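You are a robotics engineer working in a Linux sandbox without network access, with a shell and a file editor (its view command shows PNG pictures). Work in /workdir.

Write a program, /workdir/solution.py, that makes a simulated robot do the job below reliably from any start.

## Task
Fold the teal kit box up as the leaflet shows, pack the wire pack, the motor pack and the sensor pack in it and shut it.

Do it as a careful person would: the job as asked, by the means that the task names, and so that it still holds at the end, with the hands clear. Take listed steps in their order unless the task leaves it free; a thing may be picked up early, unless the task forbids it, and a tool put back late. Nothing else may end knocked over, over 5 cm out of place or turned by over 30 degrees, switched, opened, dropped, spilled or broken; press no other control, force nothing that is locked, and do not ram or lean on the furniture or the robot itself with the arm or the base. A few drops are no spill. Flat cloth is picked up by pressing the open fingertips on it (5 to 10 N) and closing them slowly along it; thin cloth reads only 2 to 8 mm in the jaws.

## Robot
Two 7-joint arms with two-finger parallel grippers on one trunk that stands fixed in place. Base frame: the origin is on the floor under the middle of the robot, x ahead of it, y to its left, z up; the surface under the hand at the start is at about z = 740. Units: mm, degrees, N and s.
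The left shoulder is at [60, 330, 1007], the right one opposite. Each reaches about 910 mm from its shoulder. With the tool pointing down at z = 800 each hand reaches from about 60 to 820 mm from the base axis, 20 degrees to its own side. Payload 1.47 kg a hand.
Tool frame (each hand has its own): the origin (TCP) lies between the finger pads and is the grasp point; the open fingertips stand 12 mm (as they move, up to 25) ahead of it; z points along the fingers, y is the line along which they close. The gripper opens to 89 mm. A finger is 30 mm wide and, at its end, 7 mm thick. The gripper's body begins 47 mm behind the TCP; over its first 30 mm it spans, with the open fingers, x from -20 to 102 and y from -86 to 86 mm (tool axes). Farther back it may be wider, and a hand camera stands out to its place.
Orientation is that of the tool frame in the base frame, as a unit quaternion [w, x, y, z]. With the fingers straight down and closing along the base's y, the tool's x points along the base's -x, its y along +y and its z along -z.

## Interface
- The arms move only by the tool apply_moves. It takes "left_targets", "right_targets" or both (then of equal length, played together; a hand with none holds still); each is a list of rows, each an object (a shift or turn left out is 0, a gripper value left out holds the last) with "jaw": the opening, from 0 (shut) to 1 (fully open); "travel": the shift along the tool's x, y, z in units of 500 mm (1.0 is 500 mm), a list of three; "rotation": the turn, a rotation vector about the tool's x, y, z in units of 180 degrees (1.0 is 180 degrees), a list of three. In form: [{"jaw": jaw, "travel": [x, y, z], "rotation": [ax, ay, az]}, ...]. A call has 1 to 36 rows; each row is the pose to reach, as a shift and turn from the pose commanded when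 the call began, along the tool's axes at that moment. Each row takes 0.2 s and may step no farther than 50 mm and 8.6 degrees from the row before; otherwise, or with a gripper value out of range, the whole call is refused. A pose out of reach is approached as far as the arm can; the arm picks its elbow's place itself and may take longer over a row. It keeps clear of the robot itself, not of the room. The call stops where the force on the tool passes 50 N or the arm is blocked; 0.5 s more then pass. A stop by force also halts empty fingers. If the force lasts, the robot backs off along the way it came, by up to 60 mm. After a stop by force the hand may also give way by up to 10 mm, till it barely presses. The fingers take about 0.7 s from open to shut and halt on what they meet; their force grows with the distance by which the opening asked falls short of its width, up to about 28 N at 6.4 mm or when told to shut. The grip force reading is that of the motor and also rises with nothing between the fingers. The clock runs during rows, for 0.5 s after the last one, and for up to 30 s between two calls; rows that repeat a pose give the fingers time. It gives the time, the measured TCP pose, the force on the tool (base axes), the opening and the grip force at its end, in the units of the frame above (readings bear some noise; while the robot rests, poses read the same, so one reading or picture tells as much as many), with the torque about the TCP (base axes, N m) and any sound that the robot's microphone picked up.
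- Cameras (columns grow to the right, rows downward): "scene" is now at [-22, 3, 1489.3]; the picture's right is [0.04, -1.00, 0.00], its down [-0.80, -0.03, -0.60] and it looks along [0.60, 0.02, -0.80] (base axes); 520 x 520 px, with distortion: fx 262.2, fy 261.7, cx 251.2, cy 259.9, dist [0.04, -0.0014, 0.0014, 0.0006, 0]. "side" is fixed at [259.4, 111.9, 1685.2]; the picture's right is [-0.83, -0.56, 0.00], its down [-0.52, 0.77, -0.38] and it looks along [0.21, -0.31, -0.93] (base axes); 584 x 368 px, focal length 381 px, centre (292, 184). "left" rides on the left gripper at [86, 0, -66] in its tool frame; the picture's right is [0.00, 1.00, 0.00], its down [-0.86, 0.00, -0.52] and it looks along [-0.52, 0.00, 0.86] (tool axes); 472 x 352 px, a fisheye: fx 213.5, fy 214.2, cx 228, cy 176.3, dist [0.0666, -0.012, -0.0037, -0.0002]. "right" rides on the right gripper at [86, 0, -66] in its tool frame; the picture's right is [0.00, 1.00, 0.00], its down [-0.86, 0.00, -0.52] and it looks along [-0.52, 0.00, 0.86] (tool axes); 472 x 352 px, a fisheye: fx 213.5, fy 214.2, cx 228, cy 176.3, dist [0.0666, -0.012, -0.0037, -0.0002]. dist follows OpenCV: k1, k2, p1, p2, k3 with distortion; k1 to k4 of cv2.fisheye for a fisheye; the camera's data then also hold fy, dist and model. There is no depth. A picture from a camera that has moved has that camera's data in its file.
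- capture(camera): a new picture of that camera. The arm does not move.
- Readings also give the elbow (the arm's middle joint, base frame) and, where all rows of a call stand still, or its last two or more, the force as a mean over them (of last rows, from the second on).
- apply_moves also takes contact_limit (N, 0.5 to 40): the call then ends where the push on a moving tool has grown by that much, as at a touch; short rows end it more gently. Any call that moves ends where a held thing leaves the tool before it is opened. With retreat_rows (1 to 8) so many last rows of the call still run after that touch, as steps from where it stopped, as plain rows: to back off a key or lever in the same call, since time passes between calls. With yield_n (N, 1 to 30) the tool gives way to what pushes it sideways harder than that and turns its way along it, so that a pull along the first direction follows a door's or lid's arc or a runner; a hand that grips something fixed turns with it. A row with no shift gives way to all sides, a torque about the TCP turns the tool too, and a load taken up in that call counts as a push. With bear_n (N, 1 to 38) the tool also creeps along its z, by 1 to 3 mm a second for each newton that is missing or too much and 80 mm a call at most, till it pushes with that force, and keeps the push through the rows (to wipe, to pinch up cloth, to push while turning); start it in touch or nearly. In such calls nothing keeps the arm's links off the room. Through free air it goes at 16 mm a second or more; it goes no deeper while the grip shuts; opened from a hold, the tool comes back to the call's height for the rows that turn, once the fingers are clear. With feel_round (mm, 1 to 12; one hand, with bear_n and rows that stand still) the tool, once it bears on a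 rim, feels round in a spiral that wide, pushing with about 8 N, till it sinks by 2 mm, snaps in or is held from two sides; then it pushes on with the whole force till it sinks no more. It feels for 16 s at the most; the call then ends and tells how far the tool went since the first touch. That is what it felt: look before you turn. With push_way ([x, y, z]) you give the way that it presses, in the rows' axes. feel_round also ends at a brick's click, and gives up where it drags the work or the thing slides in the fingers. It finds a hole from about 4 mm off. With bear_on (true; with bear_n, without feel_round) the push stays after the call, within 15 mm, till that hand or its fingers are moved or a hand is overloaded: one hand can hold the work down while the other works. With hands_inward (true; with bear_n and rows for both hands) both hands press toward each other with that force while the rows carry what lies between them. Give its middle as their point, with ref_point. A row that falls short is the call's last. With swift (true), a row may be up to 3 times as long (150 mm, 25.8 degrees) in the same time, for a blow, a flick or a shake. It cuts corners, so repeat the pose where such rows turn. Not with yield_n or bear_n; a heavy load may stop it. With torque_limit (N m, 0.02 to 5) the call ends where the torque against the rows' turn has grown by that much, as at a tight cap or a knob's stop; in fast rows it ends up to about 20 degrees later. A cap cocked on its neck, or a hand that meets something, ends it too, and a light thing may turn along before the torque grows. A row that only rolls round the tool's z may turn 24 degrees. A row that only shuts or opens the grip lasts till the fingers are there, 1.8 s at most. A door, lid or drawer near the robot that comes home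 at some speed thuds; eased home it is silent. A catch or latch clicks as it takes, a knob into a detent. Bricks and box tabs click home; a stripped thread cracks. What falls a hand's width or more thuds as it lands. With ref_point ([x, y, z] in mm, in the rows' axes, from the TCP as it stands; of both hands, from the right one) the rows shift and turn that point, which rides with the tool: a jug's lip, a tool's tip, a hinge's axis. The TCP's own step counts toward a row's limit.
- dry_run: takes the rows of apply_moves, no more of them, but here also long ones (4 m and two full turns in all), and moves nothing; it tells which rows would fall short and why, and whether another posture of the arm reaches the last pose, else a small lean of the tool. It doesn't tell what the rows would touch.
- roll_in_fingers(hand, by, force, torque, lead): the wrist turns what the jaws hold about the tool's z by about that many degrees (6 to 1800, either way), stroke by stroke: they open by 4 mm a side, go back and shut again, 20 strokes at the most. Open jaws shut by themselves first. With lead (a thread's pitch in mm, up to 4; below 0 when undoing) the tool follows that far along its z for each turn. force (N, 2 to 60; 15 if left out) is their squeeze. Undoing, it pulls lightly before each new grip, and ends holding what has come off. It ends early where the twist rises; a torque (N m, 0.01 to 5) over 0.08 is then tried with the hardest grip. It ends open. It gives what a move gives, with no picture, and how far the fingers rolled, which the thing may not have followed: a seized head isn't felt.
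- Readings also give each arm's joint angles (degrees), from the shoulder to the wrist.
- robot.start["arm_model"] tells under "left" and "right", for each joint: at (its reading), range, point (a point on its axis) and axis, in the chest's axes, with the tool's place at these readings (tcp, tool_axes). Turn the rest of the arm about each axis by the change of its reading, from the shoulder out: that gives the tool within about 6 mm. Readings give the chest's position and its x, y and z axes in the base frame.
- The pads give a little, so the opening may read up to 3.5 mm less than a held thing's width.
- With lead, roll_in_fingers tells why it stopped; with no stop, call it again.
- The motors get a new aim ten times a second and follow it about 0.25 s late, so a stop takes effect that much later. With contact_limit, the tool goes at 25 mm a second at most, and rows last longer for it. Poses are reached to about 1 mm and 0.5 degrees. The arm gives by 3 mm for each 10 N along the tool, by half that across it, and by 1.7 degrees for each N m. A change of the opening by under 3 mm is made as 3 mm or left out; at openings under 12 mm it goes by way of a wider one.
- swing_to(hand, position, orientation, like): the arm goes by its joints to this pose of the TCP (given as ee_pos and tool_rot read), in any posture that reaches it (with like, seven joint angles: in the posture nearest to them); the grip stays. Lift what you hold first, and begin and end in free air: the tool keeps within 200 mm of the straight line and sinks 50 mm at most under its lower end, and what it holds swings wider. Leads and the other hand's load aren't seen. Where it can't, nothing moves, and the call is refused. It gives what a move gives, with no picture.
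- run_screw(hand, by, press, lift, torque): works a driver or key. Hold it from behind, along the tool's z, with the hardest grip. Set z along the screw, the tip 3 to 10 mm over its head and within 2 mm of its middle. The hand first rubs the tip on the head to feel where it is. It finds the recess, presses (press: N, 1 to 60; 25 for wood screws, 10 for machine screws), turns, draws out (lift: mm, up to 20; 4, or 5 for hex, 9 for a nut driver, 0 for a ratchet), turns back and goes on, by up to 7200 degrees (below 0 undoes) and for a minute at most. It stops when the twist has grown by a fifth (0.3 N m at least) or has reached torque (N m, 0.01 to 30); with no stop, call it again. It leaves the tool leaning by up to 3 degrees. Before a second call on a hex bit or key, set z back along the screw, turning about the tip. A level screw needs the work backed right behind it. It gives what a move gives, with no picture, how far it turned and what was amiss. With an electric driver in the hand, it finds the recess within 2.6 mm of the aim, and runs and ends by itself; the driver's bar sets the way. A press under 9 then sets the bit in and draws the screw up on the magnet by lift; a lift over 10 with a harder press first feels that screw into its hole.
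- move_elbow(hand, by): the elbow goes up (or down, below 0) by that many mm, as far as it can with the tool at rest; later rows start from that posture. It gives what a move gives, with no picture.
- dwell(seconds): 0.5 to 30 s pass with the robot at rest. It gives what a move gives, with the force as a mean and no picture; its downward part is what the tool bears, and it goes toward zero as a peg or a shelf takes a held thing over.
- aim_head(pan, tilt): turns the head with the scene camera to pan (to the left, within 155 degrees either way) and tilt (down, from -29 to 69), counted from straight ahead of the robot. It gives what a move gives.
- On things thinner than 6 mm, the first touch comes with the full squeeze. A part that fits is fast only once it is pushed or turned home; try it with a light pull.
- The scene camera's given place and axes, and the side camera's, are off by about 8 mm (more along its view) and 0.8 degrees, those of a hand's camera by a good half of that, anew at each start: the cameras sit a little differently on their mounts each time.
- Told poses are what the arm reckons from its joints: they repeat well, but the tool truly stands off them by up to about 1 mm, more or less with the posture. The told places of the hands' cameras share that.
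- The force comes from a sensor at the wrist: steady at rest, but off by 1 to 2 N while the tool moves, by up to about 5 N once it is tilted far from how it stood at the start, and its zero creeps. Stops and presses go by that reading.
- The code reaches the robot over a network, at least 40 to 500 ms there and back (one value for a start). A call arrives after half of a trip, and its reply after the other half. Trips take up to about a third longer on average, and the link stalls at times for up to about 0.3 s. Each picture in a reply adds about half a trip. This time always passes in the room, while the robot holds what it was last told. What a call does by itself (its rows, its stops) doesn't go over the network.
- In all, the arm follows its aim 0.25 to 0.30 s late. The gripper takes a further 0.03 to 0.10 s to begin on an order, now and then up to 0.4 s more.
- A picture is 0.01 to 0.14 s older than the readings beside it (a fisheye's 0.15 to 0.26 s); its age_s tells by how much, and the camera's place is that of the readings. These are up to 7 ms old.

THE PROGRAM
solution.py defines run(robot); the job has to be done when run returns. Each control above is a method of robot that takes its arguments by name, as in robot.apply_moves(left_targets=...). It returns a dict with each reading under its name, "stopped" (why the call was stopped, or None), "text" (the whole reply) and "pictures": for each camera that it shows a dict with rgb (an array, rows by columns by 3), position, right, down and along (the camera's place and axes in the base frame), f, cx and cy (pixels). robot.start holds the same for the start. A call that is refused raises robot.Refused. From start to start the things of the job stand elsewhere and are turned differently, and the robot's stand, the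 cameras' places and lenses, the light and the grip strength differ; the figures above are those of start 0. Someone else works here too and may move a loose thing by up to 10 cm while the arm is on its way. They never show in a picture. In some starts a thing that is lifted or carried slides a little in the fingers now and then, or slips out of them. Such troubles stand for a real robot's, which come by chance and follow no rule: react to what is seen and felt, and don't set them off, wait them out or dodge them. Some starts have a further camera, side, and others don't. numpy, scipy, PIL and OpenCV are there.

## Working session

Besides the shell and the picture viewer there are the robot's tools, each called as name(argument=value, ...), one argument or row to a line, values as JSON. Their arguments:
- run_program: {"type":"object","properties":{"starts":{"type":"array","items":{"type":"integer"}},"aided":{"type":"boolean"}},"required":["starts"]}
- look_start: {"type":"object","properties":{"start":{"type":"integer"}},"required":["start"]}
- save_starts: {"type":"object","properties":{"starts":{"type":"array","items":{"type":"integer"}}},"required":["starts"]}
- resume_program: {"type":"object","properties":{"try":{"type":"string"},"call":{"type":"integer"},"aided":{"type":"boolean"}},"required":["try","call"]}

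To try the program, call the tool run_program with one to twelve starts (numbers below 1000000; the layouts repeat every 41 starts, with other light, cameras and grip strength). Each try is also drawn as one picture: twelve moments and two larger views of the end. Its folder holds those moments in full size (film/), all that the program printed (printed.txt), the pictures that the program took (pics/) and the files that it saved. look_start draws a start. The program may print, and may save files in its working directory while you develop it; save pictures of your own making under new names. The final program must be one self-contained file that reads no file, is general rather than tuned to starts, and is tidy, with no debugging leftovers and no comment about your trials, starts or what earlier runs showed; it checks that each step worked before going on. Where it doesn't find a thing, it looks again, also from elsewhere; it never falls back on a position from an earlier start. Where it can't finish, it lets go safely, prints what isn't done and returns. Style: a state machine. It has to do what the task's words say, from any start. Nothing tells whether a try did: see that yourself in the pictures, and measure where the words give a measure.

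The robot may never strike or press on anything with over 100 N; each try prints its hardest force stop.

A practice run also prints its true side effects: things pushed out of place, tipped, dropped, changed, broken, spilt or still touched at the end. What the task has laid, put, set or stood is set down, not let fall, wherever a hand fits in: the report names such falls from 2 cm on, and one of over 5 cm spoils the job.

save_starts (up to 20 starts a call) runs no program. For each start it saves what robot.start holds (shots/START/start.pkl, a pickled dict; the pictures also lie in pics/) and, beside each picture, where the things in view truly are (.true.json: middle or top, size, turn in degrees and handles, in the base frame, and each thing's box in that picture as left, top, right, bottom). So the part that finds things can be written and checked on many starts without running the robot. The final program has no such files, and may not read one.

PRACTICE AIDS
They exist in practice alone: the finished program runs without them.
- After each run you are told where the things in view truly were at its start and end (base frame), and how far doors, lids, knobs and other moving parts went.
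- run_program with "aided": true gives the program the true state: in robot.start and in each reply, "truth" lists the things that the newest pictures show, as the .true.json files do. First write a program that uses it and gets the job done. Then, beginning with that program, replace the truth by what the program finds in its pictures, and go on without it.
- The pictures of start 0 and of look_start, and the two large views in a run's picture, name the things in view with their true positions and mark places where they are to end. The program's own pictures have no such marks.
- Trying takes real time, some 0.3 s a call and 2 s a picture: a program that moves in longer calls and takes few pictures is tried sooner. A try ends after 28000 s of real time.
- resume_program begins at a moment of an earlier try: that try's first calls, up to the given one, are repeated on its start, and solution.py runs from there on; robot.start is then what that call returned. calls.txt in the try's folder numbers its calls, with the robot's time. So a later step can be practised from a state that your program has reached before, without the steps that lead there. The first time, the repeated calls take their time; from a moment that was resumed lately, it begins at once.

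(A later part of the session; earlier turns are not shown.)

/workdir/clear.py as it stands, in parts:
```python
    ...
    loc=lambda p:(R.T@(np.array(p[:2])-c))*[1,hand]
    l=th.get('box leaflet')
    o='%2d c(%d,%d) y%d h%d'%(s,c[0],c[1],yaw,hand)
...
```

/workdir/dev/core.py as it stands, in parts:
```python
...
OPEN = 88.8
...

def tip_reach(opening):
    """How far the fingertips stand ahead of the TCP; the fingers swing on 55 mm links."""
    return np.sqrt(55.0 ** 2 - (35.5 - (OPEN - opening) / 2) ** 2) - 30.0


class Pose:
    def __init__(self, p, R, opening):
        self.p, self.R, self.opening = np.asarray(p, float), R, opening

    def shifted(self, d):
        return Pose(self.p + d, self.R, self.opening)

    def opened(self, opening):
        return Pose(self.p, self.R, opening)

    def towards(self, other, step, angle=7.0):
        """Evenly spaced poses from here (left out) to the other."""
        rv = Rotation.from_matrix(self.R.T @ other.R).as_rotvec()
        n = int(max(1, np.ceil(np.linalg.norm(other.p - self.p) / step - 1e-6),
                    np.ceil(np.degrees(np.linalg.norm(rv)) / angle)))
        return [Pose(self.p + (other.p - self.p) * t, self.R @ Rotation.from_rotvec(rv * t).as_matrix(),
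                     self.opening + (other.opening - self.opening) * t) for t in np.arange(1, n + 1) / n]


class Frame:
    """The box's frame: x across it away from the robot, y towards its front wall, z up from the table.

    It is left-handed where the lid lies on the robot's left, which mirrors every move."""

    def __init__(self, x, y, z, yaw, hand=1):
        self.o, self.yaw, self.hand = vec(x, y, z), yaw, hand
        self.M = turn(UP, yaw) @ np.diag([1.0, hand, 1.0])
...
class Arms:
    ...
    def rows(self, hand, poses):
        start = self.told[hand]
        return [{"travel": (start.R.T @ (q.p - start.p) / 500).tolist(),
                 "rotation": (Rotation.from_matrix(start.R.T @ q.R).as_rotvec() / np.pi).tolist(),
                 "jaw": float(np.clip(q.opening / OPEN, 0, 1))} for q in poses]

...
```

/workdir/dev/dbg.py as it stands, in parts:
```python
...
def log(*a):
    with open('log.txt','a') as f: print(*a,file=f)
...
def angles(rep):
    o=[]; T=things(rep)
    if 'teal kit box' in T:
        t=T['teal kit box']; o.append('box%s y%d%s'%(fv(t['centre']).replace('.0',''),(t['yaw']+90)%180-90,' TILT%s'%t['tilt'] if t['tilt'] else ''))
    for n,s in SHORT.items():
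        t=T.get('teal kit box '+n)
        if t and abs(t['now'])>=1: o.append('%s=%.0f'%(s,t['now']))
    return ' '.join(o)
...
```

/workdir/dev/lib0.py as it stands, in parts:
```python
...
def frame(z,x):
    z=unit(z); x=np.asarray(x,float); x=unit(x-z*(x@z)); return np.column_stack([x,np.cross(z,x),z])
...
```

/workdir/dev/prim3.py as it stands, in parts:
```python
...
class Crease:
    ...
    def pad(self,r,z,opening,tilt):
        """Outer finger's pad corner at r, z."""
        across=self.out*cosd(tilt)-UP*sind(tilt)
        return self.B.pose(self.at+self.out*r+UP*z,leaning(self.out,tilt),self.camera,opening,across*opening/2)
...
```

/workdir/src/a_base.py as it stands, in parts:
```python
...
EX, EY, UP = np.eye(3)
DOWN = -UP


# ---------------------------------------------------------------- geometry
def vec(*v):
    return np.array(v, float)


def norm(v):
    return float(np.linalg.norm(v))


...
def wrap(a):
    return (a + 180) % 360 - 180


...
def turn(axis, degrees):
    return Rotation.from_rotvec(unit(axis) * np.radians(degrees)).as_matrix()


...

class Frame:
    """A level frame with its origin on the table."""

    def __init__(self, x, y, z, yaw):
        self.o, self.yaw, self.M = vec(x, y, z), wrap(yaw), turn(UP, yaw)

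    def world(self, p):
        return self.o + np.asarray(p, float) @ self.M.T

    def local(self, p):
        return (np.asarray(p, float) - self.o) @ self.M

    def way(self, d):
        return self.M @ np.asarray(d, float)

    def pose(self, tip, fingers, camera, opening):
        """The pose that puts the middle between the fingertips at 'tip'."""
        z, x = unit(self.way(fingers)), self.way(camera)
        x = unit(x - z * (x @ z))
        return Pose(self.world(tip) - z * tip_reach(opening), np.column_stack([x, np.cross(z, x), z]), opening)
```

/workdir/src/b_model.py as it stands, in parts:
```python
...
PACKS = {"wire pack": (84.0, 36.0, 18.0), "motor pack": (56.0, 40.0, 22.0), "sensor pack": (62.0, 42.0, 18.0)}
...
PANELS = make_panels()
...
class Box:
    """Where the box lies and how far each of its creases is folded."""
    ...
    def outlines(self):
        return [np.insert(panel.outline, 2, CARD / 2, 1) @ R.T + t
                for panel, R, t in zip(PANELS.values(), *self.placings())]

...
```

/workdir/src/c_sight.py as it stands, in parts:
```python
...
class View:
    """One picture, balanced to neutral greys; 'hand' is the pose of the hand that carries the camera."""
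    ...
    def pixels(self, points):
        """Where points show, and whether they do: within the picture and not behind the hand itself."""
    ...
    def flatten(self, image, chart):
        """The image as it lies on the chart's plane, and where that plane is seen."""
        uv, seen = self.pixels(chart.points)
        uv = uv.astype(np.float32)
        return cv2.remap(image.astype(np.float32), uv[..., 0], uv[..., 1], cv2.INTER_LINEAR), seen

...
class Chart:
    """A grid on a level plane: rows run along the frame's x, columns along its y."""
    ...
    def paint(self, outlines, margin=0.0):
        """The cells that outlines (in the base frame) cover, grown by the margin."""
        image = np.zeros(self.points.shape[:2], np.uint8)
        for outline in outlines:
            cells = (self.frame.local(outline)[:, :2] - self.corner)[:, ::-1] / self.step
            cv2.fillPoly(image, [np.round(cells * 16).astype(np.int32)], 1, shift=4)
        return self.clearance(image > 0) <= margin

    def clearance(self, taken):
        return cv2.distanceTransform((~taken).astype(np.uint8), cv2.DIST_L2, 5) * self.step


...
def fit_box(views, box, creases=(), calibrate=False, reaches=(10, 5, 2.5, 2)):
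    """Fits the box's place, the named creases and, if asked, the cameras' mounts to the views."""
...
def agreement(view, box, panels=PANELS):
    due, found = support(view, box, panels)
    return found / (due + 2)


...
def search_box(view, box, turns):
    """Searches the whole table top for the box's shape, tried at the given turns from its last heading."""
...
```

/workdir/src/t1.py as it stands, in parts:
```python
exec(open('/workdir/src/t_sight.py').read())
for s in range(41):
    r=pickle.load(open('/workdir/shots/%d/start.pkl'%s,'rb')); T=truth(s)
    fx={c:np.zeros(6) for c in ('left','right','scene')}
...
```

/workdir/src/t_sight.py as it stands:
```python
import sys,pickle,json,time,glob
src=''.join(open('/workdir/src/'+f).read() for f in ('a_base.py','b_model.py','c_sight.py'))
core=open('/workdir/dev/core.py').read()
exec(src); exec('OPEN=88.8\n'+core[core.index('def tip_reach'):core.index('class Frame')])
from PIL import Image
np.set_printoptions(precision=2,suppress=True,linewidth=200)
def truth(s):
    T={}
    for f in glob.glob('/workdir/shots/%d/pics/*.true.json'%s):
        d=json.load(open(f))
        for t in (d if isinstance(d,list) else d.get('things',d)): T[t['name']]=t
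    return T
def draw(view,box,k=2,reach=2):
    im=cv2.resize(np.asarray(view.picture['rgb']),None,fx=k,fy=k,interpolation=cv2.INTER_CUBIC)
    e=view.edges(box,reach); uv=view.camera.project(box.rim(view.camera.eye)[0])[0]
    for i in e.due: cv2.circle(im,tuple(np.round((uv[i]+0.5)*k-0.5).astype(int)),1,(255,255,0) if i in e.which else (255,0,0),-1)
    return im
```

View /workdir/v/m0.png

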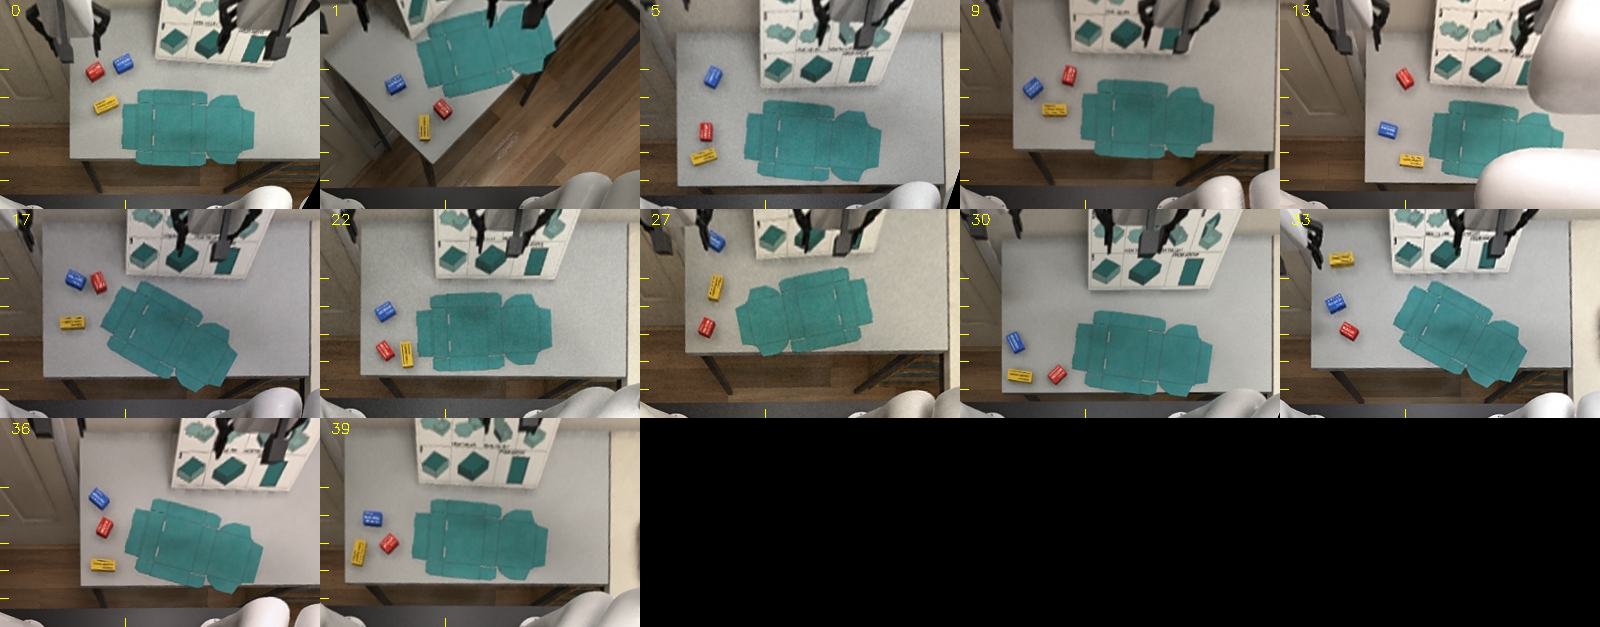

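```bash
cd /workdir; ls runs/*/*.pkl; python - <<'E'
import pickle
p=pickle.load(open('runs/004_start0/top0.pkl','rb'))
print({k:(v if k not in('rgb','truth','reply') else '..') for k,v in p.items()}); print(p.get('reply'))
E
```

```text
runs/004_start0/leaf0.pkl
runs/004_start0/leaf1.pkl
runs/004_start0/leaf2.pkl
runs/004_start0/leaf3.pkl
runs/004_start0/leaf4.pkl
runs/004_start0/top0.pkl
runs/004_start0/top1.pkl
runs/004_start0/top2.pkl
runs/004_start0/top3.pkl
runs/005_start0/g_front_100.pkl
runs/005_start0/g_front_25.pkl
runs/005_start0/g_front_50.pkl
runs/005_start0/g_front_shut.pkl
runs/005_start0/g_side_open.pkl
runs/005_start0/g_side_shut.pkl
runs/005_start0/sc.pkl
runs/006_start0/a.pkl
runs/006_start0/b.pkl
runs/007_start0/a.pkl
runs/007_start0/b.pkl
runs/010_start0/a.pkl
runs/010_start0/b.pkl
runs/011_start0/a.pkl
runs/011_start0/b.pkl
runs/011_start0/c.pkl
runs/012_start22/a.pkl
runs/014_start22/a.pkl
runs/014_start22/b.pkl
runs/016_start22/a.pkl
runs/016_start22/b.pkl
runs/017_start22/a.pkl
runs/017_start22/b.pkl
runs/018_start22/a.pkl
runs/018_start22/b.pkl
runs/021_start22/c.pkl
runs/021_start22/d.pkl
runs/021_start22/e.pkl
runs/021_start22/f.pkl
runs/022_start22/d.pkl
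runs/022_start22/e.pkl
runs/022_start22/f.pkl
runs/022_start22/g.pkl
runs/023_start22/d.pkl
runs/023_start22/e.pkl
runs/023_start22/f.pkl
runs/023_start22/g.pkl
runs/024_start22/e.pkl
runs/024_start22/f.pkl
runs/024_start22/g.pkl
runs/025_start39/e.pkl
runs/025_start39/f.pkl
runs/025_start39/g.pkl
runs/026_start22/e.pkl
runs/026_start22/f.pkl
runs/026_start22/g.pkl
runs/026_start39/e.pkl
runs/026_start39/f.pkl
runs/026_start39/g.pkl
runs/027_start39/f.pkl
runs/027_start39/g.pkl
runs/028_start39/s.pkl
runs/029_start39/s.pkl
runs/030_start39/l.pkl
runs/030_start39/r.pkl
runs/030_start39/s.pkl
runs/030_start39/s1.pkl
runs/031_start39/l.pkl
runs/031_start39/l1.pkl
runs/031_start39/r.pkl
runs/031_start39/s.pkl
runs/032_start39/l.pkl
runs/032_start39/l1.pkl
runs/032_start39/r.pkl
runs/032_start39/s.pkl
runs/033_start39/l.pkl
runs/033_start39/l1.pkl
runs/033_start39/r.pkl
runs/033_start39/s.pkl
{'position': array([ 399.6, -221.2, 1049.9]), 'right': array([0.0013, 1.    , 0.003 ]), 'down': array([ 1.    , -0.0013,  0.0048]), 'along': array([ 0.0048,  0.003 , -1.    ]), 'f': 213.5, 'cx': 228.0, 'cy': 176.3, 'fy': 214.2, 'dist': array([ 0.0666, -0.012 , -0.0037, -0.0002]), 'model': 'fisheye', 'age_s': 0.175, 'rgb': '..'}
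None
```

```bash
cd /workdir; python - <<'E'
s=open('src/a_base.py').read()
s=s.replace('''class Frame:
    """A level frame''','''def tip_reach(opening):
    """How far the fingertips stand ahead of the TCP; the fingers swing on 55 mm links."""
    return np.sqrt(55.0 ** 2 - (35.5 - (OPEN - min(opening, OPEN)) / 2) ** 2) - 30.0


class Pose:
    """A hand's TCP, its axes (as columns) and its opening."""

    def __init__(self, p, R, opening):
        self.p, self.R, self.opening = np.asarray(p, float), R, opening

    @property
    def tip(self):
        return self.p + self.R[:, 2] * tip_reach(self.opening)

    def shifted(self, d):
        return Pose(self.p + d, self.R, self.opening)

    def opened(self, opening):
        return Pose(self.p, self.R, opening)

    def towards(self, other, step, angle=7.0):
        """Evenly spaced poses from here (left out) to the other."""
        rv = Rotation.from_matrix(self.R.T @ other.R).as_rotvec()
        n = int(max(1, np.ceil(norm(other.p - self.p) / step - 1e-6), np.ceil(np.degrees(norm(rv)) / angle)))
        return [Pose(self.p + (other.p - self.p) * t, self.R @ Rotation.from_rotvec(rv * t).as_matrix(),
                     self.opening + (other.opening - self.opening) * t) for t in np.arange(1, n + 1) / n]


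class Frame:
    """A level frame''')
s=s.replace("DOWN = -UP\n","DOWN = -UP\nOPEN = 88.8\n")
open('src/a_base.py','w').write(s)
t=open('src/t_sight.py').read()
t=t.replace("core=open('/workdir/dev/core.py').read()\n","").replace("exec(src); exec('OPEN=88.8\\n'+core[core.index('def tip_reach'):core.index('class Frame')])","exec(src)")
t+='''
def true_box(T):
    b=T['teal kit box']; yaw=b['yaw']-180
    P=[(0,0)];Q=[b['centre'][:2]]
    for n,p in (('front wall',(0,71.5)),('back wall',(0,-71.5)),('left side',(86.5,0)),('right side',(-86.5,0))):
        t=T.get('teal kit box '+n)
        if t: P.append(p); Q.append(t['pivot'][:2])
    P=np.array(P,float);Q=np.array(Q,float)
    if len(P)>=3:
        a=P-P.mean(0);c=Q-Q.mean(0); y2=np.degrees(np.arctan2((a[:,0]*c[:,1]-a[:,1]*c[:,0]).sum(),(a*c).sum()))
        yaw=yaw+np.clip(wrap(y2-yaw),-0.5,0.5)
    o=Q.mean(0)-turn(UP,yaw)[:2,:2]@P.mean(0)
    B=Box(Frame(o[0],o[1],740,yaw))
    for n in PANELS:
        m='teal kit box '+n.replace('near','right').replace('far','left').replace('wing','lid wing').replace('flap','lid flap')
        if m in T: B.angles[n]=float(T[m]['now'])
    return B
def load(path,fx=None):
    p=pickle.load(open(path,'rb')); r=p.get('reply'); fx=fx if fx is not None else {c:np.zeros(6) for c in ('left','right','scene')}
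    name,hand='scene',None
    if p.get('model')=='fisheye':
        name=min(('left','right'),key=lambda h: norm(np.array(r[h+'_ee_pos'])-p['position']))
        w,x,y,z=r[name+'_tool_rot']; hand=Pose(r[name+'_ee_pos'],Rotation.from_quat([x,y,z,w]).as_matrix(),r[name+'_opening'])
    return View(name,p,fx,hand),{t['name']:t for t in p.get('truth') or []}
def sheet(ims,path,cols=3):
    h=max(i.shape[0] for i in ims); w=max(i.shape[1] for i in ims)
    ims=[np.pad(i,((0,h-i.shape[0]),(0,w-i.shape[1]),(0,0))) for i in ims]
    while len(ims)%cols: ims.append(ims[0]*0)
    Image.fromarray(np.vstack([np.hstack(ims[i:i+cols]) for i in range(0,len(ims),cols)])).save(path)
'''
open('src/t_sight.py','w').write(t)
E
cat > src/t2.py <<'E'
exec(open('/workdir/src/t_sight.py').read())
ims=[]
for f in sys.argv[1:]:
    v,T=load(f); B=true_box(T)
    cr=[n for n,a in B.angles.items() if abs(a)>2 and 'tab' not in n]
    b=fit_box([v],B,cr,reaches=(6,4,2.5,2))
    print(f,v.name,'d',B.frame.local(b.frame.o)[:2],'%.1f'%wrap(b.frame.yaw-B.frame.yaw),'ag %.2f'%agreement(v,b),' '.join('%s %.0f/%.0f'%(n,B.angles[n],b.angles[n]) for n in cr))
    ims.append(draw(v,b))
sheet(ims,'/workdir/v/t2.png',2)
E
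python src/t2.py runs/027_start39/g.pkl runs/026_start22/g.pkl runs/033_start39/l.pkl runs/033_start39/r.pkl
```

```text
Traceback (most recent call last):
  File "/workdir/src/t2.py", line 4, in <module>
    v,T=load(f); B=true_box(T)
        ~~~~^^^
  File "<string>", line 38, in load
  File "<string>", line 38, in <lambda>
KeyError: 'left_ee_pos'
```

View /workdir/v/t2.png

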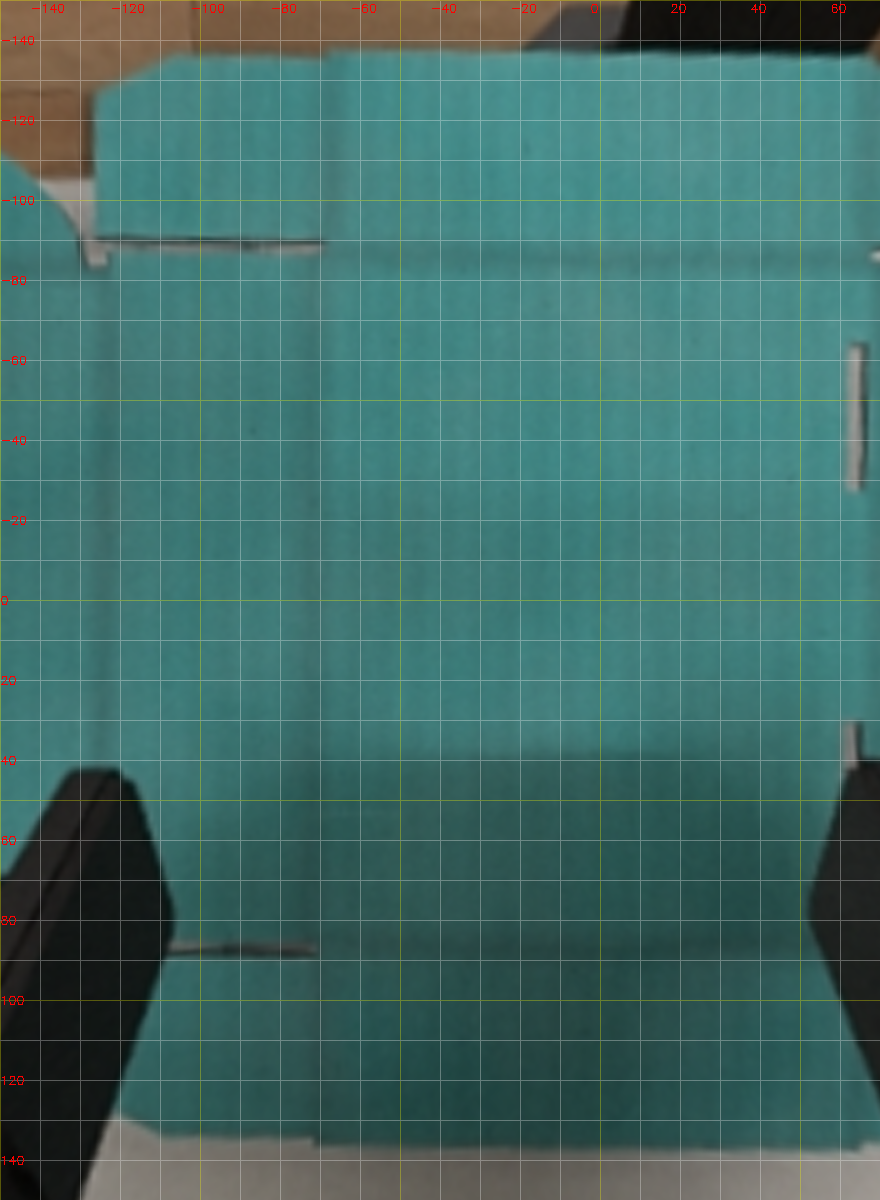

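```bash
cd /workdir; python - <<'E'
import pickle
p=pickle.load(open('runs/033_start39/l.pkl','rb'))
print(p['reply'])
r=pickle.load(open('shots/0/start.pkl','rb'))
print({k:v for k,v in r.items() if k not in('pictures','arm_model','text')})
print(r['arm_model'])
E
head -30 runs/033_start39/calls.txt | cut -c1-200; ls runs/033_start39 runs/033_start39/pics | head -40
```

```text
{'stopped': None, 'text': 'taken', 'taken': ''}
{'stopped': None, 'time': 0.0, 'left_ee_pos': [448.5, 114.2, 1006.5], 'left_tool_rot': [0.0, 0.0, 1.0, 0.0], 'left_wrist_force': [0.0, 0.0, 0.0], 'left_torque': [0.0, 0.0, 0.0], 'left_opening': 88.8, 'left_gripper_force': 0.0, 'left_joint angles': [31.9, -6.1, -2.7, 117.1, -0.3, 69.0, -150.7], 'left_elbow': [79.1, 321.1, 1303.9], 'right_ee_pos': [391.8, -246.6, 1077.4], 'right_tool_rot': [0.0, 0.0, 1.0, 0.0], 'right_wrist_force': [0.0, 0.0, 0.0], 'right_torque': [0.0, 0.0, 0.0], 'right_opening': 88.8, 'right_gripper_force': 0.0, 'right_joint angles': [75.5, -40.7, -42.2, 122.5, -26.0, 90.0, -139.0], 'right_elbow': [53.9, -495.0, 1254.0], 'chest position': [0.1, 0.2, 1006.9], 'chest axes': [[1.0, 0.0004, 0.0], [-0.0004, 1.0, 0.0], [0.0, 0.0, 1.0]], 'head pan, tilt': [2.2, 53.4]}
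{'left': {'at': [31.87, -6.12, -2.67, 117.15, -0.33, 68.97, -150.67], 'range': [[-175.0, 175.0], [-116.0, 118.0], [-175.0, 175.0], [-3.0, 181.0], [-175.0, 175.0], [-95.0, 178.0], [-175.0, 175.0]], 'point': [[60.0, 330.0, 0.0], [60.0, 330.0, 0.0], [33.5, 346.5, 291.3], [79.1, 321.0, 296.9], [382.2, 151.2, 246.3], [382.2, 151.2, 246.3], [448.5, 114.0, 149.3]], 'axis': [[0.0, 0.0, -1.0], [0.528, 0.8492, 0.0], [0.0905, -0.0563, -0.9943], [0.4881, 0.8728, -0.005], [-0.8138, 0.4571, 0.3589], [0.4899, 0.8718, 0.0005], [-0.0002, -0.0004, 1.0]], 'slides': [False, False, False, False, False, False, False], 'tcp': [448.5, 114.1, -0.5], 'tool_axes': [[-1.0, 0.0001, -0.0002], [0.0001, 1.0, 0.0004], [0.0002, 0.0004, -1.0]]}, 'right': {'at': [75.51, -40.73, -42.2, 122.5, -25.99, 90.04, -138.99], 'range': [[-175.0, 175.0], [-116.0, 118.0], [-175.0, 175.0], [-3.0, 181.0], [-175.0, 175.0], [-95.0, 178.0], [-175.0, 175.0]], 'point': [[60.0, -330.0, 0.0], [60.0, -330.0, 0.0], [12.2, -515.1, 222.0], [53.7, -495.4, 247.4], [334.4, -296.3, 317.2], [334.4, -296.3, 317.2], [391.7, -246.5, 220.2]], 'axis': [[0.0, 0.0, 1.0], [-0.9682, 0.2501, 0.0], [-0.1632, -0.6317, 0.7578], [-0.5899, 0.6782, 0.4383], [0.7546, 0.6561, 0.0004], [-0.6561, 0.7546, 0.0002], [-0.0004, -0.0001, -1.0]], 'slides': [False, False, False, False, False, False, False], 'tcp': [391.7, -246.5, 70.4], 'tool_axes': [[-1.0, 0.0001, 0.0004], [0.0001, 1.0, -0.0001], [-0.0004, -0.0001, -1.0]]}}
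1 5.9 s swing_to
2 11.9 s swing_to
3 14.4 s apply_moves
4 15.4 s apply_moves
5 17.3 s apply_moves
6 18.8 s apply_moves
7 20.1 s apply_moves
8 22.5 s apply_moves
9 23.4 s apply_moves
10 24.3 s apply_moves
11 25.5 s apply_moves
12 26.8 s apply_moves
13 28.4 s apply_moves
14 30.1 s apply_moves
15 31.8 s apply_moves
16 33.5 s apply_moves
17 34.7 s apply_moves
18 36.0 s apply_moves
19 37.7 s apply_moves
20 41.5 s apply_moves
21 43.2 s apply_moves
22 53.8 s dwell
23 56.4 s apply_moves
24 58.4 s apply_moves
25 60.3 s apply_moves
26 61.6 s apply_moves
27 63.4 s apply_moves
28 64.5 s apply_moves
29 66.3 s apply_moves
30 67.8 s apply_moves
runs/033_start39:
calls.txt
film
film.png
l.pkl
l.png
l1.pkl
l1.png
log.txt
pics
printed.txt
r.pkl
r.png
s.pkl
s.png
solution.py

runs/033_start39/pics:
299_scene.json
299_scene.png
352_left.json
352_left.png
372_left.json
372_left.png
373_right.json
373_right.png
374_scene.json
374_scene.png
```

```bash
cd /workdir; python - <<'E'
t=open('src/t_sight.py').read()
a=t.index("        name=min(('left','right')"); b=t.index("    return View(name,p,fx,hand)")
t=t[:a]+"""        R=np.array([p['right'],p['down'],p['along']]).T@np.array([[0,1,0],[-0.857,0,-0.515],[-0.515,0,0.857]])
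        name=p.get('name','left'); hand=Pose(p['position']-R@vec(86,0,-66),R,p.get('opening',50))
"""+t[b:]
open('src/t_sight.py','w').write(t)
E
python src/t2.py runs/027_start39/g.pkl runs/026_start22/g.pkl runs/033_start39/l.pkl runs/033_start39/r.pkl
```

```text
runs/027_start39/g.pkl left d [-1.76  5.69] 0.8 ag 0.55 front wall 90/95 wall top 82/83 inner wall 97/97 near side 89/92 near back ear 82/77 near front ear 90/90 far side 89/94 far back ear 83/74 far front ear 90/90
runs/026_start22/g.pkl left d [-0.35  6.06] -0.1 ag 0.74 front wall 51/58 wall top 27/28 inner wall 89/89 near side 86/84 near back ear 83/82 near front ear 84/84 far side 86/89 far back ear 82/76 far front ear 84/84
runs/033_start39/l.pkl left d [4.12 0.96] -0.1 ag 0.53 front wall 90/90 wall top 85/85 inner wall 94/94 back wall 88/96 lid 95/85 flap 84/78 near side 90/92 near wing 88/88 near back ear 90/90 far wing 89/89 far back ear 90/90
runs/033_start39/r.pkl left d [1.36 2.53] 0.3 ag 0.52 front wall 90/92 wall top 85/85 inner wall 94/94 back wall 88/91 lid 95/95 flap 84/84 near wing 88/88 near back ear 90/90 far wing 89/89 far back ear 90/90 far front ear 90/90
```

View /workdir/v/t2.png

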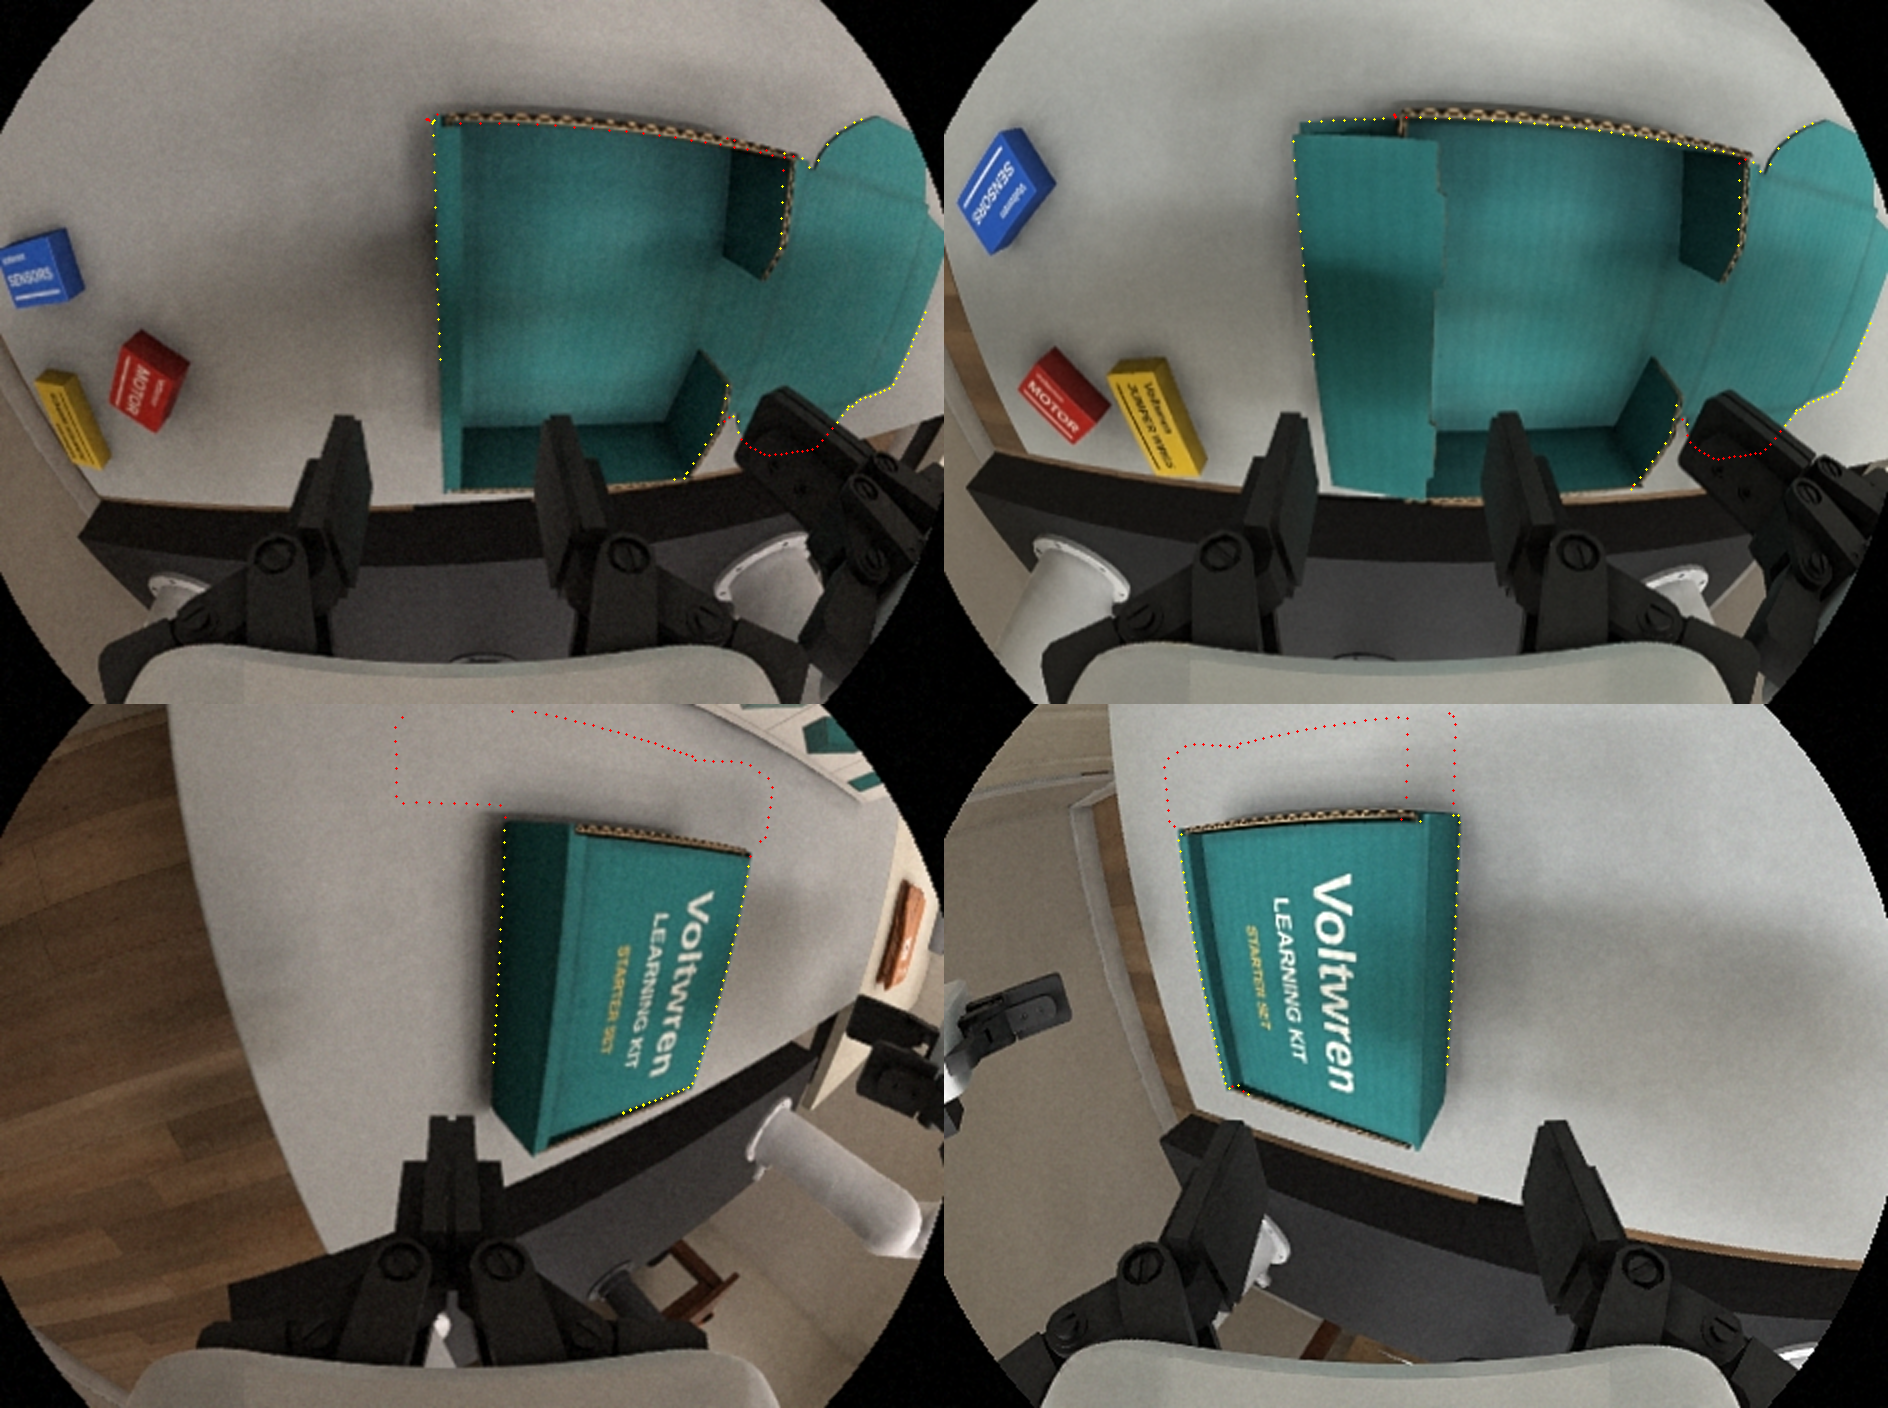

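```bash
cd /workdir; cat > src/d_room.py <<'E'
# ---------------------------------------------------------------- the table

class Table:
    """The table's near left corner as a frame (x away from the robot, y to the left), and what stands on it."""

    def __init__(self, view, box):
        self.frame = self.find_corner(view, box)
        self.chart = Chart(self.frame, (-260, 560), (-1000, 260), 4.0)
        self.leaflet = self.find_leaflet(view, box)

    @staticmethod
    def shades(view, box, chart):
        """The plane's log brightness and hue, and where they can be judged: off the box and the packs."""
        rgb, seen = view.flatten(view.rgb, chart)
        kit = sum(view.flatten(mask, chart)[0] for mask in view.colours.values()) > 0.3
        logs = np.log(cv2.GaussianBlur(rgb, (0, 0), 1.0) + 8)
        return logs.mean(2), logs[..., 0] - logs[..., 2], seen & (chart.clearance(kit) > 12)

    def find_corner(self, view, box):
        chart = Chart(Frame(*box.frame.o, 0), (-720, 721), (-720, 721), 4.0)
        light, hue, valid = self.shades(view, box, chart)
        ring = valid & chart.paint(box.outlines(), 45) & (light > np.percentile(light[valid], 40))
        like = (np.abs(hue - np.median(hue[ring])) < 0.13) & (np.abs(light - np.median(light[ring])) < 0.45)
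        layers, middle = np.dstack([light, hue, valid, like]).astype(np.float32), len(light) // 2

        def steps(yaw):
            turned = cv2.warpAffine(layers, cv2.getRotationMatrix2D((middle, middle), -yaw, 1), light.shape)
            return [self.step_map(np.swapaxes(turned, 0, axis)[::way]) for axis, way in ((0, 1), (1, -1))]

        def near_edge(yaw):
            merit = steps(yaw)[0][middle - 85:middle, middle - 100:middle + 100].sum(1)
            return merit.max(), yaw, middle - 85 + merit.argmax()

        rough = max(near_edge(yaw) for yaw in range(-60, 61, 2))[1]
        _, yaw, row = max(near_edge(rough + d) for d in np.arange(-1.5, 1.6, 0.5))
        merit = steps(yaw)[1][:middle - 25, row + 5:row + 80].mean(1)
        strong = np.flatnonzero(merit > 0.7 * merit.max())
        column = strong[strong > strong[-1] - 4].mean()
        return Frame(*Frame(*box.frame.o, yaw).world(vec(row - middle, middle - column, 0) * chart.step), yaw)

    @staticmethod
    def step_map(layers):
        """How clearly the table begins at each cell, going down the rows."""
        before, after = np.roll(layers, 2, 0), np.roll(layers, -2, 0)
        step = np.abs(after[..., 0] - before[..., 0]) + 1.5 * np.abs(after[..., 1] - before[..., 1])
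        top = np.roll(layers[..., 3], -5, 0) * np.roll(layers[..., 3], -8, 0)
        return np.minimum(step / 0.15, 0.9 + step / 5) * np.minimum(before[..., 2], after[..., 2]) * top

    def find_leaflet(self, view, box):
        """The foot line of the leaflet's stand, which faces the near edge: its depth and its two ends."""
        light, _, _ = self.shades(view, box, self.chart)
        x, y, _ = np.moveaxis(self.chart.places, -1, 0)
        packs = sum(view.flatten(view.colours[name], self.chart)[0] for name in PACKS) > 0.3
        free = ~self.chart.paint(box.outlines(), 20) & (self.chart.clearance(packs) > 20)
        free &= view.pixels(self.chart.points)[1] & (x > 200) & (y < -30) & (y > -900)
        rough = (np.hypot(*np.gradient(light)) > 0.02) & free
        rough = cv2.morphologyEx(rough.astype(np.uint8), cv2.MORPH_CLOSE, np.ones((15, 15), np.uint8))
        rough = cv2.morphologyEx(rough, cv2.MORPH_OPEN, np.ones((8, 40), np.uint8))
        count, labels, stats, _ = cv2.connectedComponentsWithStats(rough)
        if count < 2:
            return None
        stand = labels == 1 + stats[1:, cv2.CC_STAT_AREA].argmax()
        depth = x[stand].min()
        foot = stand & (x < depth + 60)
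        return depth, y[foot].min(), y[foot].max()
E
sed -i "s/('a_base.py','b_model.py','c_sight.py')/('a_base.py','b_model.py','c_sight.py','d_room.py')/" src/t_sight.py
cat > src/t3.py <<'E'
exec(open('/workdir/src/t_sight.py').read())
ims=[]; out={}
for s in (list(map(int,sys.argv[1:])) or range(41)):
    r=pickle.load(open('/workdir/shots/%d/start.pkl'%s,'rb')); T=truth(s)
    fx={c:np.zeros(6) for c in ('left','right','scene')}
    v=View('scene',r['pictures']['scene'],fx)
    b=search_box(v,Box(Frame(400,0,740,0)),range(0,360,5)); b=fit_box([v],b,reaches=(5,3,2))
    t0=time.time(); t=Table(v,b); dt=time.time()-t0
    im=v.flatten(v.picture['rgb'],t.chart)[0].astype(np.uint8).copy()
    c=lambda x,y:(int((y+1000)/4),int((x+260)/4))
    cv2.line(im,c(0,0),c(0,-900),(255,255,0),1); cv2.line(im,c(0,0),c(500,0),(255,255,0),1)
    if t.leaflet: cv2.line(im,c(t.leaflet[0],t.leaflet[1]),c(t.leaflet[0],t.leaflet[2]),(255,0,0),1)
    im=im[35:][::-1,::-1][:,35:].copy(); cv2.putText(im,str(s),(5,15),0,0.5,(255,255,0),1); ims.append(im)
    l=T.get('box leaflet'); 
    print(s,t.frame.o[:2].round(),t.frame.yaw,t.leaflet and np.array(t.leaflet),l and (t.frame.local(l['centre'])[:2]+[-96,210]).round(),'%.1fs'%dt)
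sheet(ims,'/workdir/v/t3.png',6)
E
python src/t3.py
```

```text
0 [275. 197.] 0.0 [ 324. -780. -276.] None 0.3s
1 [260.  38.] 45.5 [ 208. -852. -552.] None 0.2s
2 [196. 228.] 0.0 [ 332. -724. -232.] [ 347. -269.] 0.2s
3 [192. 203.] 0.0 [ 340. -696. -204.] None 0.2s
4 [242. 361.] 0.0 [ 360. -712. -236.] [ 349. -281.] 0.2s
5 [175. 317.] -0.5 [ 344. -732. -264.] [ 371. -309.] 0.2s
6 [194. 193.] 1.0 [ 340. -732. -192.] [ 341. -236.] 0.2s
7 [195. 250.] 0.0 [ 328. -724. -252.] [ 340. -293.] 0.2s
8 [199. 359.] 0.0 [ 336. -720. -256.] [ 338. -301.] 0.2s
9 [308. 261.] -1.0 [ 332. -636. -176.] None 0.2s
10 [283. 347.] 0.0 [ 336. -668. -200.] None 0.2s
11 [200. 237.] 0.0 [ 352. -712. -232.] [ 335. -266.] 0.2s
12 [243. 246.] 0.0 [ 352. -704. -220.] [ 353. -259.] 0.2s
13 [200. 153.] -3.5 [ 336. -656. -180.] [ 369. -212.] 0.2s
14 [289. 256.] -1.0 [ 328. -672. -224.] [ 355. -251.] 0.2s
15 [234. 298.] 0.0 [ 336. -676. -188.] [ 355. -234.] 0.2s
16 [193. 245.] -0.5 [ 340. -724. -228.] None 0.2s
17 [241. 291.] 0.0 [ 336. -732. -264.] [ 353. -293.] 0.2s
18 [222. 285.] 0.0 [ 336. -704. -236.] [ 371. -265.] 0.2s
19 [199. 140.] 1.5 [ 312. -764. -300.] [ 323. -322.] 0.2s
20 [300. 255.] -1.0 [ 364. -688. -216.] [ 354. -250.] 0.3s
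21 [233. 137.] 5.5 [ 292. -820. -292.] [ 315. -315.] 0.3s
22 [236. 303.] 0.0 [ 340. -708. -228.] [ 351. -271.] 0.3s
23 [292. 192.] 0.0 [ 340. -708. -240.] None 0.3s
24 [195. 303.] 0.0 [ 340. -728. -252.] [ 340. -287.] 0.2s
25 [227. 305.] 0.0 [ 332. -700. -236.] [ 366. -270.] 0.2s
26 [206. 245.] -1.5 [ 340. -728. -260.] [ 350. -284.] 0.2s
27 [314. 283.] 1.0 [ 332. -692. -224.] None 0.2s
28 [234. 349.] -1.0 [ 332. -636. -176.] [ 365. -212.] 0.2s
29 [301. 255.] 0.0 [ 364. -800. -244.] None 0.2s
30 [184. 302.] 0.0 [ 352. -760. -276.] [ 368. -311.] 0.2s
31 [301. 159.] -0.5 [ 348. -752. -280.] None 0.2s
32 [229. 122.] 0.0 [ 324. -780. -304.] [ 355. -300.] 0.2s
33 [273. 333.] 0.0 [ 328. -712. -260.] None 0.2s
34 [236. 133.] 0.0 [ 328. -708. -228.] None 0.2s
35 [276. 297.] 0.0 [ 344. -676. -208.] None 0.2s
36 [239. 165.] 0.0 [ 328. -772. -300.] None 0.2s
37 [286. 254.] 0.0 [ 328. -708. -256.] [ 354. -293.] 0.2s
38 [297. 246.] 0.0 [ 336. -700. -236.] None 0.2s
39 [244. 363.] -0.5 [ 340. -700. -236.] [ 349. -278.] 0.2s
40 [234. 295.] 0.0 [ 360. -764. -244.] None 0.2s
```

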